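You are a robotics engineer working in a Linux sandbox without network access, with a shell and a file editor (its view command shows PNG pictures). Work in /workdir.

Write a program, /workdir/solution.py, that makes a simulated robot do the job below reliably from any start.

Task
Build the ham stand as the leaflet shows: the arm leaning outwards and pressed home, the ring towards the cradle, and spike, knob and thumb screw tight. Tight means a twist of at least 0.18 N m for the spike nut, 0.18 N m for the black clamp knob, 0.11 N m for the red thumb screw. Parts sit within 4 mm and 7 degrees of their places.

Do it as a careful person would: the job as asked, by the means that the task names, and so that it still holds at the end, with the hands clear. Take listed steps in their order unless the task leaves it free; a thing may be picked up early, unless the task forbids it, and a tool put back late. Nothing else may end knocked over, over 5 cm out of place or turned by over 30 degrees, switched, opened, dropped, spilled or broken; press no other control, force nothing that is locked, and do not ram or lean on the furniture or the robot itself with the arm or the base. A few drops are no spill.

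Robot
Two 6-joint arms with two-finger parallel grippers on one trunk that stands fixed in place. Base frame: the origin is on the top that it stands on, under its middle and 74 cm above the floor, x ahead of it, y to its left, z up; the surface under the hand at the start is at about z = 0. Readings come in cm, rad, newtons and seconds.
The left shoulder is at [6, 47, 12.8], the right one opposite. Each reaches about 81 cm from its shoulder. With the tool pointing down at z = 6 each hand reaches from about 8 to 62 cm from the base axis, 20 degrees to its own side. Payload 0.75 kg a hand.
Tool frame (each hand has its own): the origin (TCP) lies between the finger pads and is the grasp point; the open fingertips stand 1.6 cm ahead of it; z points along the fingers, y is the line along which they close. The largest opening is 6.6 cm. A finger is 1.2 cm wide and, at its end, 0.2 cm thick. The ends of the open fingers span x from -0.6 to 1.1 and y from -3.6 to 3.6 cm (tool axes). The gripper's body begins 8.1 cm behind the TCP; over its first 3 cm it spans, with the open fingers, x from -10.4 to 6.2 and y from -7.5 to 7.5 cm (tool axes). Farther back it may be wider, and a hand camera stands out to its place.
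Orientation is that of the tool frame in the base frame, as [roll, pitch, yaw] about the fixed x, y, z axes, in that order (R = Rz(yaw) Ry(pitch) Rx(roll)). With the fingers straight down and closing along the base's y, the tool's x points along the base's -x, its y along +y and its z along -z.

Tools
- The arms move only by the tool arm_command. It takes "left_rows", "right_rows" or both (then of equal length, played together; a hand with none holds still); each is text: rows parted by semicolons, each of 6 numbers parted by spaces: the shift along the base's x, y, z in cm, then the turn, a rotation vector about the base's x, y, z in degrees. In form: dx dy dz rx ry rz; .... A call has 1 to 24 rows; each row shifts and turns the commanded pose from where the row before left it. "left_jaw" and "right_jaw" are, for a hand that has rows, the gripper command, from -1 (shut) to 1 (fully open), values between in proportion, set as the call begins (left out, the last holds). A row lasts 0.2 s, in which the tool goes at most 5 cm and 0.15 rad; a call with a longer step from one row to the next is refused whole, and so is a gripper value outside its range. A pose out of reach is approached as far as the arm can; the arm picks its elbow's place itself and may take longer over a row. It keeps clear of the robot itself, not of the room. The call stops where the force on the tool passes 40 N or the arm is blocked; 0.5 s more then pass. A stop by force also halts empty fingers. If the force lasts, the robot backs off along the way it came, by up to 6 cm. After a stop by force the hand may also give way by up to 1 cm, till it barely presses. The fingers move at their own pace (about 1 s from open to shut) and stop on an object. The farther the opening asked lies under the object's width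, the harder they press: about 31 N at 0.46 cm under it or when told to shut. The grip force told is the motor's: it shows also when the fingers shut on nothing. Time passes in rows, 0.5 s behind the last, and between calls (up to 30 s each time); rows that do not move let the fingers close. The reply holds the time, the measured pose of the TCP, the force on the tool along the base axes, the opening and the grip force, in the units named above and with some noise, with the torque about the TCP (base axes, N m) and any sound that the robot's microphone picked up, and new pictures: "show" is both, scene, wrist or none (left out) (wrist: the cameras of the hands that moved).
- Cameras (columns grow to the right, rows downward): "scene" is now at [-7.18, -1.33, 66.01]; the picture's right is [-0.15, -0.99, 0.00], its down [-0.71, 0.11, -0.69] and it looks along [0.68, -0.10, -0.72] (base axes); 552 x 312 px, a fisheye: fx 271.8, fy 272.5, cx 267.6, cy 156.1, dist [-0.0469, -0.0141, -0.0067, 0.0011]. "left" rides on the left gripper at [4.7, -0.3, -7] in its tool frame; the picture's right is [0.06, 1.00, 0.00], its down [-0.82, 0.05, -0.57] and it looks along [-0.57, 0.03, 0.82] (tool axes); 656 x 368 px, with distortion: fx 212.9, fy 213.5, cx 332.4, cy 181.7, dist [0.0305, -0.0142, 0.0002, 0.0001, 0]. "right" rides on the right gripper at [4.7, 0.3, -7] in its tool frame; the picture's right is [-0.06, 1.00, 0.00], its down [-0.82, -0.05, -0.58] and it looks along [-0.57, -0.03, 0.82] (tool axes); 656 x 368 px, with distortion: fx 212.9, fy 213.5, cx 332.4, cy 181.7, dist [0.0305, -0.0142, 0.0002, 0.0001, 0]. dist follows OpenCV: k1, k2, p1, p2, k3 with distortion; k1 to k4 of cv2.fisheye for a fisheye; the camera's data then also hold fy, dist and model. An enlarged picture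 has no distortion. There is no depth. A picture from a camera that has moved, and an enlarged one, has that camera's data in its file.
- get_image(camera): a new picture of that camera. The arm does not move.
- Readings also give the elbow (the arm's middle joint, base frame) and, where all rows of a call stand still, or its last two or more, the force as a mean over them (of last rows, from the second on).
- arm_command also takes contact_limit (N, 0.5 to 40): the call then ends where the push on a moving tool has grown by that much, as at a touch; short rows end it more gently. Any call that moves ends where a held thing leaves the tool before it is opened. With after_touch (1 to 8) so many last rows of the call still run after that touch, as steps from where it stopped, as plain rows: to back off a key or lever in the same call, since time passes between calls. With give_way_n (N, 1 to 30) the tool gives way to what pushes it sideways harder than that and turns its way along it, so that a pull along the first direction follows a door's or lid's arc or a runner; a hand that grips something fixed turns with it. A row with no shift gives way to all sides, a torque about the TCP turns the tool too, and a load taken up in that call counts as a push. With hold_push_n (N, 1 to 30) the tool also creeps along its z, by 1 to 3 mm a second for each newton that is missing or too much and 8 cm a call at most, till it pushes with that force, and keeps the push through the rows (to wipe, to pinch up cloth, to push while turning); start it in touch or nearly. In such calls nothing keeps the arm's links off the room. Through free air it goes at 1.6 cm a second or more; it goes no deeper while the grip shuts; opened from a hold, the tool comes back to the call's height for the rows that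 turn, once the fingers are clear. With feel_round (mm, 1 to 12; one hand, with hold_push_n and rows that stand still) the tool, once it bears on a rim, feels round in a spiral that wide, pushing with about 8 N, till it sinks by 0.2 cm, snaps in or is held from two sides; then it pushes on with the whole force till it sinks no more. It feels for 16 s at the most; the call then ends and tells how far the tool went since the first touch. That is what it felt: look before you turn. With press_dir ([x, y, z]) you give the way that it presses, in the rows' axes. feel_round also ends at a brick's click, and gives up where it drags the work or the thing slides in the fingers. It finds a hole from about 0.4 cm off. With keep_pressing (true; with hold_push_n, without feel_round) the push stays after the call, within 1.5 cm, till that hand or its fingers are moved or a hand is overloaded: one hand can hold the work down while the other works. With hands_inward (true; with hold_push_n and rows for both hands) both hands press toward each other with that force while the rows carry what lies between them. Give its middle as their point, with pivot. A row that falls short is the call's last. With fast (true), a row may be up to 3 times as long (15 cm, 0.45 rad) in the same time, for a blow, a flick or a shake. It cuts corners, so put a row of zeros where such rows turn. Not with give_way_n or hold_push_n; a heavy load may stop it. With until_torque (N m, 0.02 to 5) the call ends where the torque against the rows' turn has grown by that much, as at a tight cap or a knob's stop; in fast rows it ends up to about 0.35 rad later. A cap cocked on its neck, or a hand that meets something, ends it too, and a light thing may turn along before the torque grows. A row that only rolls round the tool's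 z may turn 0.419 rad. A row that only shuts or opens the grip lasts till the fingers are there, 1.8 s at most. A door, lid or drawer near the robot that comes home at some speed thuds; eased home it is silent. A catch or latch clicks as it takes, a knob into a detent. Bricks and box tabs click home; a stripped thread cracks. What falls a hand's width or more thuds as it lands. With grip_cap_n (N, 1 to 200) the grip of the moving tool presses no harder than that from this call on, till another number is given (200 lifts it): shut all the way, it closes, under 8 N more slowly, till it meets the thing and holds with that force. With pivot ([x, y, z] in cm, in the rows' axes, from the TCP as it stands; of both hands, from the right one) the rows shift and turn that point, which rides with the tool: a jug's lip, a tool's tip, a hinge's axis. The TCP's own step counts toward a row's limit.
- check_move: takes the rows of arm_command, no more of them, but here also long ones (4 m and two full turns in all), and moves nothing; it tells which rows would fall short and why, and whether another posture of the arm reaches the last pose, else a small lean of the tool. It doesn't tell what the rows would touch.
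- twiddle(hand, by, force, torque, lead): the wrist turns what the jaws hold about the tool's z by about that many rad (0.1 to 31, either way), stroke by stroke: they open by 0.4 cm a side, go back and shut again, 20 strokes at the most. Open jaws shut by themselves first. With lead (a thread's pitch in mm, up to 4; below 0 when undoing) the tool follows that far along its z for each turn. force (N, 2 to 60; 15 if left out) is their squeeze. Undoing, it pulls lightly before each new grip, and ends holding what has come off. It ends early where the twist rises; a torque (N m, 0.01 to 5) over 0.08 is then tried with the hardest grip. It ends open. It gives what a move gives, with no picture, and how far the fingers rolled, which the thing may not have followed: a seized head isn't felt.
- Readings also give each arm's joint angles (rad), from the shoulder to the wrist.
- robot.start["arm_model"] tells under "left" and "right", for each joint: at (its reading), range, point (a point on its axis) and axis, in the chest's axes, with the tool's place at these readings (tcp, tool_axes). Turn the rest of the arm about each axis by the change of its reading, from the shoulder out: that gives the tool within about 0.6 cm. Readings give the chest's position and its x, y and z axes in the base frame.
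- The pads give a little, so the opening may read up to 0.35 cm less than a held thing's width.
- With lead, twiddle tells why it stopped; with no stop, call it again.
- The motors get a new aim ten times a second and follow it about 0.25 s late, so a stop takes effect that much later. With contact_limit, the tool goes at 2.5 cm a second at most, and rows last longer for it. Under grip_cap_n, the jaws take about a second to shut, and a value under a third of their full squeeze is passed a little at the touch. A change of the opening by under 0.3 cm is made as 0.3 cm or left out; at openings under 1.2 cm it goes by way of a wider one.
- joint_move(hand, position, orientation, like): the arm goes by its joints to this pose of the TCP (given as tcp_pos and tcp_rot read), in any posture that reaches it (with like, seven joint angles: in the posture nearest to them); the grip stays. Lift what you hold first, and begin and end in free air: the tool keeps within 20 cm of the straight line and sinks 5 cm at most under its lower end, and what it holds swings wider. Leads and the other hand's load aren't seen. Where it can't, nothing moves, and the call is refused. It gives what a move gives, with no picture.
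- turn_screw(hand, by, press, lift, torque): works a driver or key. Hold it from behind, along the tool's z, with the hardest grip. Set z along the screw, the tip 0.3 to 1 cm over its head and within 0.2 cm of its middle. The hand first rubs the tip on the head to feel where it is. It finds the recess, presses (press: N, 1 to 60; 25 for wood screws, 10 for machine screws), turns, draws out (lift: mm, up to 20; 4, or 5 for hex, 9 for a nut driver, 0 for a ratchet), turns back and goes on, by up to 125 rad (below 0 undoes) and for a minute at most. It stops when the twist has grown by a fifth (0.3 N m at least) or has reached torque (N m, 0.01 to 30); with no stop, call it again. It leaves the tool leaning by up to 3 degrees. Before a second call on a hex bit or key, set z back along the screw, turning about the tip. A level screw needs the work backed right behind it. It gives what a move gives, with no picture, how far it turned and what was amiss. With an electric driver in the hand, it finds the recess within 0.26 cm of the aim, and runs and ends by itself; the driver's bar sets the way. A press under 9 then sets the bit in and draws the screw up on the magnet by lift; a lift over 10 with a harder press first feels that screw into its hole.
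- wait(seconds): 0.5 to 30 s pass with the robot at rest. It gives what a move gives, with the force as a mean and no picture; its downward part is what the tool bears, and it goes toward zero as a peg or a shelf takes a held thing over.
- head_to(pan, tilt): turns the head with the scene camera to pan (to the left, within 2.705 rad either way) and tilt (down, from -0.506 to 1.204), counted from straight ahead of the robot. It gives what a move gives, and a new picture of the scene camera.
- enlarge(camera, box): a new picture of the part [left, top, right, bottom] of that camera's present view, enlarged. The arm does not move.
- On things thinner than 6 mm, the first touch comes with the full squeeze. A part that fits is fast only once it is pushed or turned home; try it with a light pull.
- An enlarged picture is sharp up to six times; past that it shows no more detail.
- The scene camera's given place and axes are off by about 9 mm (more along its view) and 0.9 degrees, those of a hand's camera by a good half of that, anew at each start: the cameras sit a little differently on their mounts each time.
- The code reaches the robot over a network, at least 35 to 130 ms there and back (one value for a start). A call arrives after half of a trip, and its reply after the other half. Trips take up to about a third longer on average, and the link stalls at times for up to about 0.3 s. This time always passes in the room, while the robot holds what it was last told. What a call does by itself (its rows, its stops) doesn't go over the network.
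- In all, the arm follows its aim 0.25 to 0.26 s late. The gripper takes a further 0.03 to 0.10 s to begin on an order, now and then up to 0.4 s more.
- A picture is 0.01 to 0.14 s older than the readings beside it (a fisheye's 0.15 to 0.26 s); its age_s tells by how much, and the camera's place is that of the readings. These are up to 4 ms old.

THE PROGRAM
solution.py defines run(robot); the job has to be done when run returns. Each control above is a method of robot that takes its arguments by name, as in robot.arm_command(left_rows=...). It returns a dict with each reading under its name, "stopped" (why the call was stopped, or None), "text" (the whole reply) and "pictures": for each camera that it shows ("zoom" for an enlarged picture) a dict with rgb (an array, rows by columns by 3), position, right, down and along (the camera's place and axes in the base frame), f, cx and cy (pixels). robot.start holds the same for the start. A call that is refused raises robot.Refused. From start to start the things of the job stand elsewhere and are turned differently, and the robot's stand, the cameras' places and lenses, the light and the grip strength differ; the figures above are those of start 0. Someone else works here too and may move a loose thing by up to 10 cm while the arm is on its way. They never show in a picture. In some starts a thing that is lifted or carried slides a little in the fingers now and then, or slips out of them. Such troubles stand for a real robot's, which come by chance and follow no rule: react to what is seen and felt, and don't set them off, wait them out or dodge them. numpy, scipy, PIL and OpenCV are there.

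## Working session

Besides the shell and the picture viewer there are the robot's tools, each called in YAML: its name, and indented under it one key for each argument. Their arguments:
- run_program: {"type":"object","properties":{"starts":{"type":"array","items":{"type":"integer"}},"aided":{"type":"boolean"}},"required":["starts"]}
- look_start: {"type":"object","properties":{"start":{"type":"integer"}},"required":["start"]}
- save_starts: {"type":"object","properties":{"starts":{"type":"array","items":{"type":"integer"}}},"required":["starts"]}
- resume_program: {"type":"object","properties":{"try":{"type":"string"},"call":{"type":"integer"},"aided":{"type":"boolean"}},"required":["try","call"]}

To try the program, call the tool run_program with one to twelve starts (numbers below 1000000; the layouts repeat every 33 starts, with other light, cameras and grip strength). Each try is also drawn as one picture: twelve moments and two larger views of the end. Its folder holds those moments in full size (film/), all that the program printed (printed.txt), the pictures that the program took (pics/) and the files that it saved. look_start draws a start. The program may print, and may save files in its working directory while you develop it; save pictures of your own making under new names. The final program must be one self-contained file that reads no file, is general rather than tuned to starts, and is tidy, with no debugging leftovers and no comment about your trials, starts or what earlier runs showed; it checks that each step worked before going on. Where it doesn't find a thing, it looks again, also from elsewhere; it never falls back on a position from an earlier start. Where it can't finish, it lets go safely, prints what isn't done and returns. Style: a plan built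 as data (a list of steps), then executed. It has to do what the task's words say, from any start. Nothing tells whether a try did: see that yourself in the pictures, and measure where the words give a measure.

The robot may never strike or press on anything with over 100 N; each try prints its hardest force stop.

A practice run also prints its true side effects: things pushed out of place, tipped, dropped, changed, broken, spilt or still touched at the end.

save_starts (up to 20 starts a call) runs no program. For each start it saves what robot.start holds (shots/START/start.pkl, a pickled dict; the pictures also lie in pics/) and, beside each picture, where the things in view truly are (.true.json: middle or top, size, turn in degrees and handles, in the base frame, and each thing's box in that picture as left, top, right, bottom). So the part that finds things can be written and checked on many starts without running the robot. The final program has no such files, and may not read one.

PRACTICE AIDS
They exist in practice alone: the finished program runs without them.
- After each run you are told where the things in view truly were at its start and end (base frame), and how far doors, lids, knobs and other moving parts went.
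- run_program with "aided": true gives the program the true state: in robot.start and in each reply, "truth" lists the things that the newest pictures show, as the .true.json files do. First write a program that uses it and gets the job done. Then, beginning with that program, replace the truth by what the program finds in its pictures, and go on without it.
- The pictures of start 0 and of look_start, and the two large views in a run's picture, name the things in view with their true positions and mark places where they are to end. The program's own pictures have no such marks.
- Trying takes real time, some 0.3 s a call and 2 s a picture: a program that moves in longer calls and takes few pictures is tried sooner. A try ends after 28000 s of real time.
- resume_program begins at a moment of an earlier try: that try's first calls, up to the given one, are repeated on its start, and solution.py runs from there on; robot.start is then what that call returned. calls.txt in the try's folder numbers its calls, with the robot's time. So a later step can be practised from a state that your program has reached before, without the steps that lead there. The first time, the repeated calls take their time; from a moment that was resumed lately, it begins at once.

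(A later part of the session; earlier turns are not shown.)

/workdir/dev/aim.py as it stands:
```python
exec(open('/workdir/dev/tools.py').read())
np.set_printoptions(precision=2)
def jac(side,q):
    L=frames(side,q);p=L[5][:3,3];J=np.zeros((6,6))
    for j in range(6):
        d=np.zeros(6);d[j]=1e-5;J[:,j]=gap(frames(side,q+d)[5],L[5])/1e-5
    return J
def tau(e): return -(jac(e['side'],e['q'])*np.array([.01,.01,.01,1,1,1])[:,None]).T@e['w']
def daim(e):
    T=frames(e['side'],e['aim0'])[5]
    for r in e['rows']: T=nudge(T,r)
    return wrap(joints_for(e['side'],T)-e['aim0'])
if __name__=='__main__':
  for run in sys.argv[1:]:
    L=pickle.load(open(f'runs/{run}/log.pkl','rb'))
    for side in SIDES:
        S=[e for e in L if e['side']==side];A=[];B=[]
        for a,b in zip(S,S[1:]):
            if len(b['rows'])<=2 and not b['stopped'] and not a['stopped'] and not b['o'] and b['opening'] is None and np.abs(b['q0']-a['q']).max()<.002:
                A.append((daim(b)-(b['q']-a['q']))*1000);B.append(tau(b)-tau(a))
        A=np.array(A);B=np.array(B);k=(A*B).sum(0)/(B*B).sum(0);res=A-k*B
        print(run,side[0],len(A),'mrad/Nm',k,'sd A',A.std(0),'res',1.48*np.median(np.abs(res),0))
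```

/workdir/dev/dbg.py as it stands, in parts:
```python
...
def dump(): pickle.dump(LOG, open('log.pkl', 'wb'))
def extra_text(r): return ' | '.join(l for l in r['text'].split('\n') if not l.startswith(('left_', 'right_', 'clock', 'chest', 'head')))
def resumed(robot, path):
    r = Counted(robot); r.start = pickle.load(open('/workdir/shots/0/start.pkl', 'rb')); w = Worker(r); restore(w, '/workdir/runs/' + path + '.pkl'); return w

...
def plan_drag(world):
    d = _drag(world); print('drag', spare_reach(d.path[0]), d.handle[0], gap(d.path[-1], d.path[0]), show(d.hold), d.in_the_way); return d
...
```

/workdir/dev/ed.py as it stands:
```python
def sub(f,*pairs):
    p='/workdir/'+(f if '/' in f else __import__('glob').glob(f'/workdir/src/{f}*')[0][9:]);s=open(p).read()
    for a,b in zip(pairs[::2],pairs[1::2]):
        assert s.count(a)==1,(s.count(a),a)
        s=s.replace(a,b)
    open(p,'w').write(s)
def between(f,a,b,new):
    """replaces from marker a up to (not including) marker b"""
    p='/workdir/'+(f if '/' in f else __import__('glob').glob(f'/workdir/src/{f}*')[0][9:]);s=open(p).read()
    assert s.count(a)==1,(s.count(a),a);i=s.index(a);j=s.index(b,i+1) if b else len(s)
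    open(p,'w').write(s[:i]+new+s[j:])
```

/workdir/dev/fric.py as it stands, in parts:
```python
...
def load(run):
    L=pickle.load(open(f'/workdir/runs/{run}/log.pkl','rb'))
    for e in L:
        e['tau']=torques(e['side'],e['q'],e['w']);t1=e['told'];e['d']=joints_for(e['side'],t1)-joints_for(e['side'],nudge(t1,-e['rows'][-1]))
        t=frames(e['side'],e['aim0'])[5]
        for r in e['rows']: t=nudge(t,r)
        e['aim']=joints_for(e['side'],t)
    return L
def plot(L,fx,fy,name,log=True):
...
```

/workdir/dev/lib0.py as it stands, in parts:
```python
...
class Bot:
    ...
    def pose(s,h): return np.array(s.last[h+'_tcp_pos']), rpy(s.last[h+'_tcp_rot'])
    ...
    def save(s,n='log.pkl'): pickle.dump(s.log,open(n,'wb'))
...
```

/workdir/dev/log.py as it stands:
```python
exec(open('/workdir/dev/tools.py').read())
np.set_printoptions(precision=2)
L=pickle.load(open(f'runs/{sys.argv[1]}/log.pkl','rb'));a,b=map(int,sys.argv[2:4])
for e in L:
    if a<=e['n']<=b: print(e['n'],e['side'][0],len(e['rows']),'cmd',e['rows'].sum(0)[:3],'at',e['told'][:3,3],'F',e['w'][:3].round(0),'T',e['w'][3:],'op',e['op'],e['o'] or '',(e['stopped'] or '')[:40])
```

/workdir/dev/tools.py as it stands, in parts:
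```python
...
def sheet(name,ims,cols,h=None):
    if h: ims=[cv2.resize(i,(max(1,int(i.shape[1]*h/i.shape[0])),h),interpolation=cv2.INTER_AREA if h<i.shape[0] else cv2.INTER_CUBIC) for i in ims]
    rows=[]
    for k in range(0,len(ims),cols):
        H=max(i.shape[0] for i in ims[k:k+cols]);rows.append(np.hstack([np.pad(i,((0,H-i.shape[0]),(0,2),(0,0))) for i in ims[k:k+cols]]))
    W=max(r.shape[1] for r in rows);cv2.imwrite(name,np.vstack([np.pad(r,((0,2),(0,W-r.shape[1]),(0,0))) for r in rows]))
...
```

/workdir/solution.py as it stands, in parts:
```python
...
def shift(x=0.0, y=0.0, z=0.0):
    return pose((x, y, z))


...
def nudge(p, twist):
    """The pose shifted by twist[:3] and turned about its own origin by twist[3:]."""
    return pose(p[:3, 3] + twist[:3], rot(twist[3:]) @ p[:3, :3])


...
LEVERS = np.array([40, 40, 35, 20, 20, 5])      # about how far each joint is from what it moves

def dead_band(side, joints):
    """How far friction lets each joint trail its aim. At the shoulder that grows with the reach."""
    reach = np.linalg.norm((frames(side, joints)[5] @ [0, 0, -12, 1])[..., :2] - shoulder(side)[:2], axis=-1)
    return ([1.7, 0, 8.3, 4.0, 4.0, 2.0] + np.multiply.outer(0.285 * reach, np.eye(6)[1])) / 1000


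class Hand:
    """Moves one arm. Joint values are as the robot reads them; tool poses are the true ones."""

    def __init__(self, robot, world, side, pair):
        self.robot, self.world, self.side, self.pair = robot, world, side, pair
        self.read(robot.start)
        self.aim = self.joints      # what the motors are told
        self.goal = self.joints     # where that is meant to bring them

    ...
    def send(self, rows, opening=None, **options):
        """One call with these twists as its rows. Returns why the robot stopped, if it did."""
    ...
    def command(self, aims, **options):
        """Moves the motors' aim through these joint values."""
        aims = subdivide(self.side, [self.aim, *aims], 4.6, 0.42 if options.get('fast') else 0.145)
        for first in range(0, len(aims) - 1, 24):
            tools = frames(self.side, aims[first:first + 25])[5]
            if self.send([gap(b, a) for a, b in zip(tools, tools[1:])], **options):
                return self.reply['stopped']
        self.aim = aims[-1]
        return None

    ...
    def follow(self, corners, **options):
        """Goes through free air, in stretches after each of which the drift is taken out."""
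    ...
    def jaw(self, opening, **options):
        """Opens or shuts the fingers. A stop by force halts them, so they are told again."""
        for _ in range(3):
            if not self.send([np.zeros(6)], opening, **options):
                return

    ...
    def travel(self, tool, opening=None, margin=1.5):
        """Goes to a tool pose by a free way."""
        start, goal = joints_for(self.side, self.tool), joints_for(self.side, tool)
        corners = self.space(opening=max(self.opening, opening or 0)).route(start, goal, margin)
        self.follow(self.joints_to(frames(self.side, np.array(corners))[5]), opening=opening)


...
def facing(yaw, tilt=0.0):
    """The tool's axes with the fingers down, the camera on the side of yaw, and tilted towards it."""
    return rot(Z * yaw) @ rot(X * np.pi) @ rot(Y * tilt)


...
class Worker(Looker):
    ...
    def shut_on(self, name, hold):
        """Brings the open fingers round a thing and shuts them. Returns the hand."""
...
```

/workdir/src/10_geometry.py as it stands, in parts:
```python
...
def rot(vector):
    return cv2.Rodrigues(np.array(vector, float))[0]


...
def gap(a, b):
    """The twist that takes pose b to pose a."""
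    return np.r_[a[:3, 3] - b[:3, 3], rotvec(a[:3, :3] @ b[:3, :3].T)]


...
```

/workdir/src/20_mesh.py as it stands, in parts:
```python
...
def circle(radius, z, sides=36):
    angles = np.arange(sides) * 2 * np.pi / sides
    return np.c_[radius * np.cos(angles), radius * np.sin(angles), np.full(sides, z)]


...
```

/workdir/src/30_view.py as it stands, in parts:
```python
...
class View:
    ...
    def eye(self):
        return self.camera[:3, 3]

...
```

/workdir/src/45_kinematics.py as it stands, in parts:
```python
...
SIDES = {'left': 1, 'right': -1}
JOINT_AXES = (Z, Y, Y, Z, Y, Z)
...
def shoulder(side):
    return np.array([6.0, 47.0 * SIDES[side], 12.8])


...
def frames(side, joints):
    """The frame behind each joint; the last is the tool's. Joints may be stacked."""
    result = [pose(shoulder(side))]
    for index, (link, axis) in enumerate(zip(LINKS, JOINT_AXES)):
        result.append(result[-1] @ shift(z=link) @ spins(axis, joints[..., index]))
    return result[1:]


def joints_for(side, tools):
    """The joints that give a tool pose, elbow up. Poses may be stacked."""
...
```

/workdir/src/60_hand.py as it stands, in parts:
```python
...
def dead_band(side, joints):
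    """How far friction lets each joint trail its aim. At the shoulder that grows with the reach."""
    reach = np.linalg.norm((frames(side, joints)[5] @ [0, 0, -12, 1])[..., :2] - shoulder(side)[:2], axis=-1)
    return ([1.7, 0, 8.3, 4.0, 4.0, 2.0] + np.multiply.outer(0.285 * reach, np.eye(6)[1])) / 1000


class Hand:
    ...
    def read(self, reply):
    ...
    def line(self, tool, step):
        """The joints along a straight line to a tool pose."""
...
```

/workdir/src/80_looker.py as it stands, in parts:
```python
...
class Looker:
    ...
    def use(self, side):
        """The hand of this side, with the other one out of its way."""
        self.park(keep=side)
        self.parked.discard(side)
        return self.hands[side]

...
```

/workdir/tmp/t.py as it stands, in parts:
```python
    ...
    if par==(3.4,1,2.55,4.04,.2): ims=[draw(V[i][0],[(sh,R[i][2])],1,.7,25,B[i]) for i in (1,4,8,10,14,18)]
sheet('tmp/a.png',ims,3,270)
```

```bash
cd /workdir && cat > dev/band.py <<'E'
exec(open('/workdir/dev/aim.py').read().split("if __name__")[0])
import matplotlib;matplotlib.use('Agg');import matplotlib.pyplot as plt
runs=sys.argv[1:];fig,ax=plt.subplots(2,6,figsize=(18,7));D=[]
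for ri,run in enumerate(runs):
    L=pickle.load(open(f'runs/{run}/log.pkl','rb'))
    for side in SIDES:
        S=[e for e in L if e['side']==side];R=[[] for _ in range(6)]
        for a,b in zip(S,S[1:]):
            if len(b['rows'])<=3 and len(a['rows'])<=3 and not b['stopped'] and not a['stopped'] and not b['o'] and not a['o'] and b['opening'] is None and np.abs(b['q0']-a['q']).max()<.002:
                da=daim(b);dq=b['q']-a['q'];pq=a['q']-a['q0'];pa=daim(a)
                reach=np.linalg.norm((frames(side,b['q'])[5]@[0,0,-12,1])[:2]-shoulder(side)[:2])
                for j in range(6):
                    if abs(dq[j])>.0012 and abs(pq[j])>.0012 and abs(dq[j])<.15 and pa[j]*pq[j]>0 and da[j]*dq[j]>0:
                        v=(da[j]-dq[j])*np.sign(dq[j])*1000;rev=dq[j]*pq[j]<0
                        D.append((ri,side=='left',j,rev,v,reach,abs(dq[j])*1000,dead_band(side,b['q'])[j]*1000,len(b['rows']),abs(pq[j])*1000,np.sign(dq[j])))
D=np.array(D);np.save('tmp/band.npy',D)
for j in range(6):
    m=(D[:,2]==j)&(D[:,3]==1);ax[0,j].scatter(D[m,5],D[m,4]/2,c=D[m,0],s=6,cmap='tab20');ax[0,j].plot(D[m,5],D[m,7],'k.',ms=1);ax[0,j].set_ylim(-4,24);ax[0,j].set_title(f'joint {j} reversal half vs reach')
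    m=(D[:,2]==j)&(D[:,3]==0);ax[1,j].scatter(D[m,6],D[m,4],c=D[m,0],s=6,cmap='tab20');ax[1,j].set_xscale('log');ax[1,j].set_ylim(-15,15);ax[1,j].set_title('same way: shortfall vs move')
plt.tight_layout();plt.savefig('tmp/a.png',dpi=80)
for ri,run in enumerate(runs):
    for s in (1,0):
        print(run,'rl'[s],np.array([np.median(D[m,4]/2/D[m,7]) if (m:=(D[:,0]==ri)&(D[:,1]==s)&(D[:,2]==j)&(D[:,3]==1)).sum()>4 else np.nan for j in range(6)]))
E
python3 dev/band.py 027_start{3,6,9,2,32,16,17,12} 2>&1 | tail -20
```

```text
Traceback (most recent call last):
  File "/workdir/dev/band.py", line 2, in <module>
    import matplotlib;matplotlib.use('Agg');import matplotlib.pyplot as plt
    ^^^^^^^^^^^^^^^^^
ModuleNotFoundError: No module named 'matplotlib'
```

```bash
cd /workdir && cat >> dev/tools.py <<'E'
def scatter(x,y,c=None,xr=None,yr=None,title='',W=290,H=260):
    im=np.full((H,W,3),255,'uint8');xr=xr or (x.min(),x.max());yr=yr or (y.min(),y.max());c=np.zeros(len(x)) if c is None else c
    P=[(200,0,0),(0,150,0),(0,0,220),(0,160,200),(180,0,180),(180,160,0),(0,0,0),(120,120,120)]
    f=lambda a,b:(int((a-xr[0])/(xr[1]-xr[0])*(W-30)+25),int(H-15-(b-yr[0])/(yr[1]-yr[0])*(H-32)))
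    for t in np.linspace(*yr,5): cv2.line(im,f(xr[0],t),f(xr[1],t),(220,220,220));cv2.putText(im,'%.3g'%t,(0,f(0,t)[1]+3),0,.33,(0,0,0))
    for t in np.linspace(*xr,5): cv2.putText(im,'%.3g'%t,(f(t,0)[0]-12,H-3),0,.33,(0,0,0))
    for a,b,k in zip(x,y,c): cv2.circle(im,f(a,b),1,P[int(k)%8],-1)
    cv2.putText(im,title,(25,11),0,.4,(0,0,0));return im
E
python3 - <<'E'
s=open('/workdir/dev/band.py').read()
s=s.replace("import matplotlib;matplotlib.use('Agg');import matplotlib.pyplot as plt\n","").replace("fig,ax=plt.subplots(2,6,figsize=(18,7));","")
a=s.index("for j in range(6):\n    m=");b=s.index("for ri,run in enumerate(runs):\n    for s in")
s=s[:a]+"""I=[];K=[]
for j in range(6):
    m=(D[:,2]==j)&(D[:,3]==1);I.append(scatter(D[m,5],D[m,4]/2,D[m,0],(20,68),(-4,28),f'joint {j} band vs reach'))
    m=(D[:,2]==j)&(D[:,3]==0);K.append(scatter(np.log10(D[m,6]),D[m,4],D[m,0],(0,2),(-16,16),'same way shortfall vs log move'))
sheet('tmp/a.png',I+K,6)
"""+s[b:]
open('/workdir/dev/band.py','w').write(s)
E
cd /workdir; python3 dev/band.py 027_start{3,6,9,2,32,16,17,12} 2>&1 | tail -20
```

```text
027_start3 l [0.64 0.98 0.72 0.61 0.77 0.21]
027_start3 r [0.83  nan 0.94 0.46 0.7  0.18]
027_start6 l [0.85 0.97 0.9  0.55 0.81 0.72]
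027_start6 r [0.72  nan 0.89 0.38  nan 0.51]
027_start9 l [0.6  1.06 0.78 0.6  0.56 0.39]
027_start9 r [0.85 1.01 0.87 0.6  0.74 0.64]
027_start2 l [0.85 1.02 0.78 0.71 0.7  0.65]
027_start2 r [0.18 1.01 0.97 0.52 0.67 0.72]
027_start32 l [0.88 1.01 0.73 0.71 0.6  0.47]
027_start32 r [0.64 1.11 0.8  0.69 0.72 0.32]
027_start16 l [1.12 1.   0.78 0.6  0.74 0.23]
027_start16 r [0.86 1.1  0.77 0.67 0.79 0.32]
027_start17 l [0.52 1.11 0.86 0.7  0.52 0.61]
027_start17 r [0.38  nan 0.82 0.55 0.42 1.24]
027_start12 l [0.87 1.05 0.83 0.53 0.66 0.45]
027_start12 r [0.81  nan 0.89 0.44  nan 0.92]
```

View /workdir/tmp/a.png

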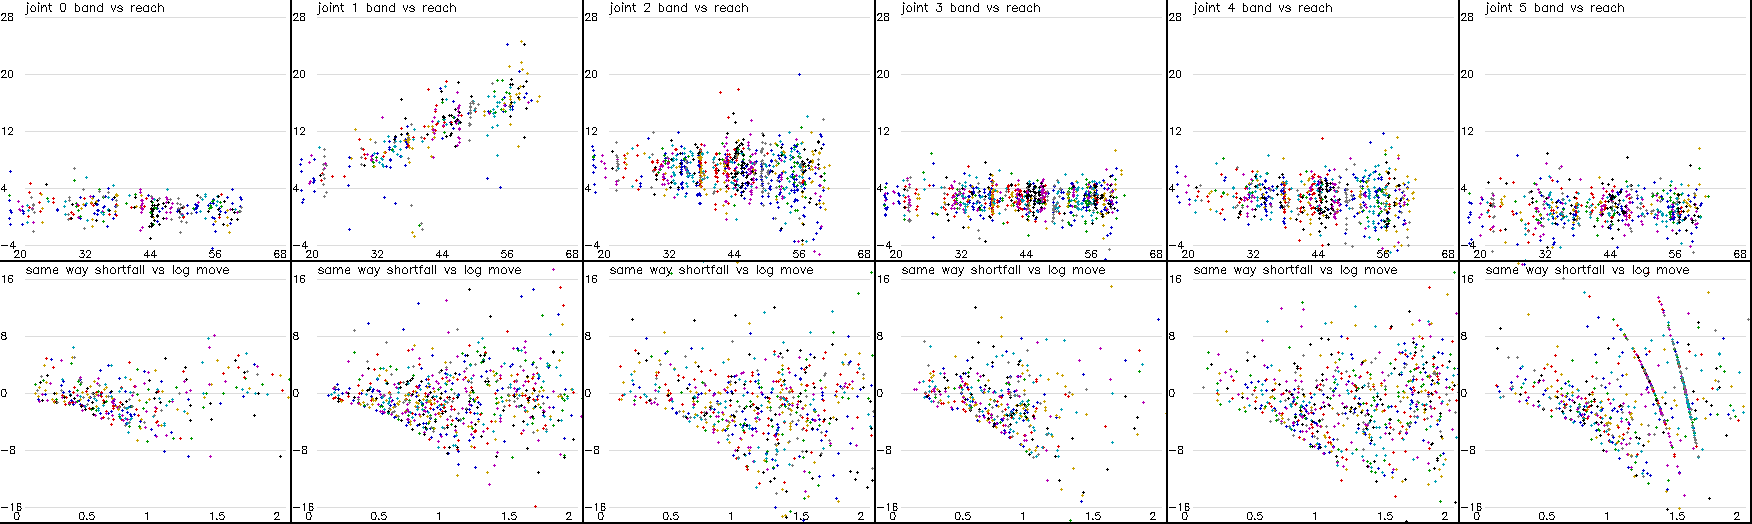

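```bash
cd /workdir && grep -l joint_move dev/*.py runs/*/calls.txt 2>/dev/null; python3 dev/log.py 027_start6 240 258 | cut -c1-130; python3 - <<'E'
exec(open('/workdir/dev/tools.py').read())
L=pickle.load(open('runs/027_start3/log.pkl','rb'))
for e in L:
    if 362<=e['n']<=367: print(e['n'],'aim0',e['aim0'],'goal',e['goal'],'q',e['q'])
L=pickle.load(open('runs/027_start6/log.pkl','rb'))
for e in L:
    if 246<=e['n']<=253: print(e['n'],'aim0',e['aim0'],'goal',e['goal'],'q',e['q'])
E
```

```text
runs/012_start31/calls.txt
runs/012_start4/calls.txt
240 l 1 cmd [0. 0. 0.] at [27.49 -2.94  7.58] F [  7. -18.   1.] T [0.27 0.24 0.02] op 3.39 {'grip_cap_n': 200} 
241 l 2 cmd [-0.31 -0.16 -1.07] at [27.35 -3.    7.24] F [  4. -10.   4.] T [0.31 0.11 0.02] op 3.39 {'fast': True} 
242 l 16 cmd [-0.02  0.2   1.18] at [27.17 -2.8   7.39] F [ 10. -22.  -0.] T [ 0.29  0.08 -0.02] op 3.39 {'fast': True} 
243 l 3 cmd [0.27 0.03 0.13] at [27.49 -2.55  7.73] F [-1.  4. -5.] T [-0.3  -0.06  0.  ] op 3.39 {'fast': True} 
244 l 1 cmd [ 0.06 -0.25 -0.03] at [27.4  -2.94  7.74] F [  3. -10.  -2.] T [0.34 0.02 0.02] op 3.39  
245 l 1 cmd [0. 0. 0.] at [27.41 -3.01  7.73] F [ 2. -6.  0.] T [ 0.08  0.1  -0.01] op 2.49 {'grip_cap_n': 12} 
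246 l 24 cmd [-0.12  0.01 -0.58] at [27.38 -2.93  7.6 ] F [ 2. -3.  0.] T [0.21 0.24 0.03] op 2.49 {'until_torque': 0.1} 
247 l 18 cmd [0.11 0.14 0.13] at [27.4  -2.99  7.56] F [ 2. -5.  0.] T [ 0.2  -0.07  0.01] op 2.49 {'until_torque': 0.1} 
248 l 1 cmd [0. 0. 0.] at [27.44 -2.97  7.56] F [  5. -10.   0.] T [-0.24 -0.2   0.04] op 3.39 {'grip_cap_n': 200} 
249 l 2 cmd [-0.24 -0.18 -1.08] at [27.34 -2.91  7.38] F [-6. 14. -2.] T [-0.32 -0.03 -0.01] op 3.39 {'fast': True} 
250 l 16 cmd [ 0.06 -0.01  1.53] at [27.35 -3.09  7.58] F [ 10. -23.   1.] T [ 0.38  0.09 -0.07] op 3.39 {'fast': True} 
251 l 3 cmd [ 0.09  0.32 -0.19] at [27.57 -2.55  7.7 ] F [ 1. -1. -4.] T [-0.17  0.06  0.01] op 3.39 {'fast': True} 
252 l 1 cmd [-0.08 -0.1  -1.79] at [27.38 -2.96  7.33] F [ 2. -2.  5.] T [ 0.32 -0.02 -0.03] op 3.39  
253 l 1 cmd [0.01 0.07 1.92] at [27.31 -2.55  7.25] F [ 3. -5. -4.] T [-0.08 -0.18  0.02] op 3.39  
254 l 1 cmd [ 0.27 -0.83  0.83] at [27.63 -3.32  8.21] F [ 0.  1. -6.] T [-0.05  0.14  0.05] op 3.39  
255 l 1 cmd [0. 0. 0.] at [27.43 -3.59  8.26] F [  4. -10.   1.] T [-0.19 -0.12 -0.02] op 2.35 {'grip_cap_n': 12} 
256 l 24 cmd [-0.47  0.74 -1.69] at [27.41 -2.48  7.63] F [ 3. -4.  6.] T [0.34 0.26 0.12] op 2.41 {'until_torque': 0.1} 
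257 l 18 cmd [0.11 0.14 0.13] at [29.19 -2.78  7.83] F [ 1. -3.  1.] T [ 0.25  0.04 -0.02] op 0.0 {'until_torque': 0.1} stopped in
258 l 1 cmd [0. 0. 0.] at [29.19 -2.79  7.83] F [ 2. -3.  1.] T [0.2  0.03 0.02] op 0.0 {'grip_cap_n': 200} 
362 aim0 [-0.904  0.771  0.992 -0.089  1.246 -2.89 ] goal [-0.903  0.764  1.029 -0.085  1.21  -2.883] q [-0.901  0.757  1.027 -0.089  1.215 -2.885]
363 aim0 [-0.903  0.779  1.037 -0.086  1.206 -2.882] goal [-0.935  0.766  1.028 -0.006  1.213  2.909] q [-0.887  1.31   0.    -0.13   2.037 -0.332]
364 aim0 [-0.903  0.779  1.037 -0.086  1.206 -2.882] goal [-0.935  0.766  1.028 -0.006  1.213  2.909] q [-0.895  1.289  0.041 -0.109  2.015 -0.195]
365 aim0 [-0.933  0.752  1.036 -0.01   1.209  2.911] goal [-0.935  0.766  1.028 -0.006  1.213  2.909] q [-0.899  1.319  0.    -0.104  2.046 -0.188]
366 aim0 [-0.897  1.302  0.008 -0.108  2.042 -0.186] goal [-0.899  1.348  0.08  -0.106  2.104 -0.19 ] q [-0.896  1.298  0.097 -0.112  2.074 -0.192]
367 aim0 [-0.894  1.314  0.105 -0.116  2.078 -0.194] goal [-0.892  1.278  0.142 -0.109  2.078 -0.189] q [-0.892  1.278  0.142 -0.109  2.078 -0.189]
246 aim0 [-1.165  0.912  0.765 -0.003  1.451 -2.925] goal [-1.164  0.927  0.764 -0.005  1.45   2.84 ] q [-1.166  0.988  0.651 -0.     1.56   0.362]
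247 aim0 [-1.165  0.912  0.765 -0.003  1.451 -2.925] goal [-1.164  0.927  0.764 -0.005  1.45   2.84 ] q [-1.17   0.93   0.758  0.01   1.45   2.834]
248 aim0 [-1.163  0.916  0.773 -0.005  1.448  2.842] goal [-1.164  0.927  0.764 -0.005  1.45   2.84 ] q [-1.169  0.93   0.758  0.01   1.45   2.835]
249 aim0 [-1.167  0.916  0.767  0.014  1.448  2.837] goal [-1.165  0.927  0.763 -0.005  1.45   2.293] q [-1.167  0.933  0.758  0.001  1.454  2.288]
250 aim0 [-1.166  0.949  0.755 -0.003  1.458  2.286] goal [-1.163  0.928  0.762 -0.005  1.45  -2.095] q [-1.156  0.974  0.678 -0.032  1.527 -2.075]
251 aim0 [-1.158  0.958  0.686 -0.036  1.523 -2.077] goal [-1.164  0.927  0.764 -0.005  1.45  -2.918] q [-1.166  0.925  0.764  0.017  1.462 -2.928]
252 aim0 [-1.168  0.909  0.772  0.013  1.458 -2.93 ] goal [-1.164  0.927  0.764 -0.005  1.45  -2.918] q [-1.167  0.933  0.761  0.001  1.447 -2.92 ]
253 aim0 [-1.165  0.948  0.77  -0.003  1.443 -2.918] goal [-1.164  0.927  0.764 -0.005  1.45  -2.918] q [-1.161  0.933  0.764 -0.009  1.464 -2.915]
```

```bash
cd /workdir && grep -n -B8 -A8 joint_move runs/012_start4/solution.py | cut -c1-200 | head -50; grep -c . runs/012_start4/printed.txt; tail -22 runs/012_start4/printed.txt | cut -c1-200; grep joint_move -B1 runs/012_start4/calls.txt | head
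```

```text
88-        travel(b,h,p,R); b.go(h,hold=3)
89-        q0=ik(h,*b.cmd[h]);step=np.array([.002,.002,0,.002,.006,.006,.01])
90-        for k in [0,1,2,3,4,5,6,7,7,6,5,4,3,2,1,0,-1,-2,-3,-3,5,-3,5,1,1]:
91-            r=play(b,h,[fk(h,q0+k*step)]);D.append((h,ik(h,*b.cmd[h]),r))
92-        r=b.call('wait',seconds=10);D.append((h,ik(h,*b.cmd[h]),r))
93-        travel(b,h,[25,-35*SIDE[h],24],down(180))
94-    print(r['text'])
95-    h='right';p=np.array([22,-30,14.]);R=down(200)
96:    r=b.call('joint_move',hand=h,position=list(p),orientation=list(Rot.from_matrix(R).as_euler('xyz')));b.cmd[h]=(p,R);print(r['text']);b.show(h)
97-    for d in([0,0,2],[0,0,-2],[2,0,0],[-2,0,0],[-2,0,0],[2,0,0]): b.go(h,b.cmd[h][0]+d);b.show(h,str(d))
98-    pickle.dump(D,open('fric.pkl','wb'))
49
left_opening: 6.59
left_gripper_force: 0.0
left_joint angles: [0.564, -0.436, 0.0, 1.936, 0.007, 1.635, 0.555]
left_elbow: [-0.2, 50.9, 42.5]
right_tcp_pos: [22.03, -30.16, 14.02]
right_tcp_rot: [-3.14, -0.009, -2.795]
right_force: [0.0, 0.7, 3.9]
right_ft_torque: [-0.22, 0.16, -0.01]
right_opening: 6.59
right_gripper_force: 0.0
right_joint angles: [0.808, -0.367, 0.0, 2.241, 0.002, 1.278, 0.461]
right_elbow: [2.4, -50.81, 42.9]
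chest position: [0.0, 0.0, 12.81]
chest axes: [[1.0, 0.0, 0.0], [0.0, 1.0, 0.0], [0.0, 0.0, 1.0]]
head pan, tilt: [0.051, 1.201]
 t112.1 p [ 22.03 -30.16  14.02] err [ 0.03 -0.16  0.02] rot [-0.3  0.5 -0.1] F [0.  0.7 3.9] op 6.59 0.0
[0, 0, 2] t112.9 p [ 21.8  -30.23  15.21] err [-0.2  -0.23 -0.79] rot [-1.1  1.1  0.1] F [ 2.   0.3 -6.5] op 6.59 0.0
[0, 0, -2] t113.7 p [ 21.93 -30.1   13.99] err [-0.07 -0.1  -0.01] rot [-0.3  0.5  0.1] F [0.4 0.3 3.8] op 6.59 0.1
[2, 0, 0] t114.5 p [ 23.52 -30.37  13.58] err [-0.48 -0.37 -0.42] rot [-0.8  1.  -0. ] F [-5.5 -4.3 -1.5] op 6.59 0.0
[-2, 0, 0] t115.3 p [ 22.18 -30.13  13.76] err [ 0.18 -0.13 -0.24] rot [-0.4  0.6  0.1] F [5.1 5.4 0.3] op 6.59 0.1
[-2, 0, 0] t116.2 p [ 20.15 -30.05  13.81] err [ 0.15 -0.05 -0.19] rot [-0.5  0.5 -0. ] F [5.3 5.8 0.2] op 6.59 0.0
[2, 0, 0] t117.0 p [ 21.47 -30.44  13.57] err [-0.53 -0.44 -0.43] rot [-0.8  0.8 -0.1] F [-4.1 -5.3 -0.6] op 6.59 0.0
87 110.8 s arm_command
88 112.1 s joint_move
```

```bash
cd /workdir && cat > dev/sag.py <<'E'
exec(open('/workdir/dev/aim.py').read().split("if __name__")[0])
from scipy.optimize import least_squares
E=[]
for run in sys.argv[1:]:
    L=pickle.load(open(f'runs/{run}/log.pkl','rb'))
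    for i,b in enumerate(L):
        if i and not b['stopped'] and set(b['o'])<={'fast','until_torque'} and len(b['rows'])>=6 and L[i-1]['side']==b['side'] and not L[i-1]['stopped'] and np.abs(b['aim0']-b['q0']).max()<.03 and b['q'][2]>.4 and b['q0'][2]>.4:
            T=np.eye(4);R=np.eye(3);p=np.zeros(3)
            for r in b['rows']: R=rot(r[3:])@R;p+=r[:3]
            T0=frames(b['side'],b['aim0'])[5];T1=pose(T0[:3,3]+p,R@T0[:3,:3]);a1=joints_for(b['side'],T1)
            if np.abs(a1-b['goal']).max()<.03: E.append((b['side'],b['aim0'],p,R,b['q']+a1-b['goal'],len(b['rows']),run,b['o']))
print(len(E))
def sag(side,q,x):
    F=frames(side,q);sh=shoulder(side);out=np.r_[np.cos(q[0]),np.sin(q[0]),0]
    el,wr,hd=F[2][:3,3],F[3][:3,3],(F[5]@[0,0,-12,1])[:3];s=np.zeros(6)
    s[1]=-(x[0]*(el-sh)@out+x[1]*(wr-sh)@out+x[2]*(hd-wr)@out)-x[6]
    s[2]=-(x[3]*(wr-el)@out+x[4]*(hd-wr)@out)-x[7]
    s[4]=-x[5]*np.cross(hd-wr,-Z)@F[4][:3,1]
    s[3]=-x[8]*np.cross(hd-wr,-Z)@F[3][:3,2]
    return s/1000
def res(x):
    o=[]
    for side,a0,p,R,a1,n,_,_ in E:
        T0=frames(side,a0+sag(side,a0,x))[5];T1=pose(T0[:3,3]+p,R@T0[:3,:3])
        o.append(gap(frames(side,a1+sag(side,a1,x))[5],T1)*[10,10,10,57,57,57])
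    return np.array(o)
print('before',1.48*np.median(np.abs(res(np.zeros(9))),0))
r=least_squares(lambda x:(res(x)*[1,1,1,3,3,3]).ravel(),np.zeros(9),loss='soft_l1',f_scale=2,diff_step=1e-3,x_scale=.1);print(r.x.round(3));o=res(r.x);print('after',1.48*np.median(np.abs(o),0))
n=np.array([e[5] for e in E])
for lo,hi in((6,9),(10,15),(16,19),(20,24)): print(lo,hi,((n>=lo)&(n<=hi)).sum(),1.48*np.median(np.abs(o[(n>=lo)&(n<=hi)]),0))
E
time python3 dev/sag.py 027_start{3,6,9,2,32}
```

```text
601
before [1.52 1.42 2.55 1.16 1.13 0.46]
[ 0.29  0.24  0.71  0.29  0.21  0.46  1.23 -1.56  0.91]
after [1.25 1.14 1.39 0.35 0.33 0.37]
6 9 111 [1.56 1.28 2.18 0.4  0.34 0.39]
10 15 217 [0.89 1.11 1.26 0.45 0.4  0.44]
16 19 229 [1.35 1.24 1.29 0.23 0.24 0.25]
20 24 44 [1.71 0.89 1.64 0.38 0.52 0.57]
real	1m3.954s
user	1m4.509s
sys	0m0.049s
```

```bash
cd /workdir && python3 - <<'E'
s=open('dev/sag.py').read()
a=s.index('def sag');b=s.index('def res')
s=s[:a]+'''def sag(side,q,x):
    F=frames(side,q);hd=(F[5]@[0,0,-12,1])[:3]
    return -np.r_[0,x[:4],0]*np.array([np.cross(hd-f[:3,3],-Z)@f[:3,:3]@ax for f,ax in zip(F,JOINT_AXES)])/1000
'''+s[b:].replace('np.zeros(9)','np.zeros(4)')
open('dev/sag2.py','w').write(s)
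E
python3 dev/sag2.py 027_start{3,6,9,2,32}; cat dev/build.sh
```

```text
601
before [1.52 1.42 2.55 1.16 1.13 0.46]
[0.42 0.15 0.87 0.74]
after [1.24 1.17 1.44 0.35 0.32 0.37]
6 9 111 [1.6  1.22 2.15 0.4  0.37 0.38]
10 15 217 [0.86 1.1  1.32 0.46 0.42 0.44]
16 19 229 [1.31 1.27 1.25 0.24 0.26 0.25]
20 24 44 [1.71 0.9  1.67 0.44 0.55 0.57]
#!/bin/bash
# usage: build.sh [RESUME 'RUN/mark_N' or ''] [UNTIL python tuple]   (development build)   |   build.sh final
cd /workdir
if [ "$1" = final ]; then cat src/*.py > solution.py
else cat src/*.py dev/dbg.py > solution.py; echo "RESUME = '$1'; UNTIL = ${2:-None}" >> solution.py; fi
python -m py_compile solution.py && wc -l solution.py; rm -rf __pycache__
```

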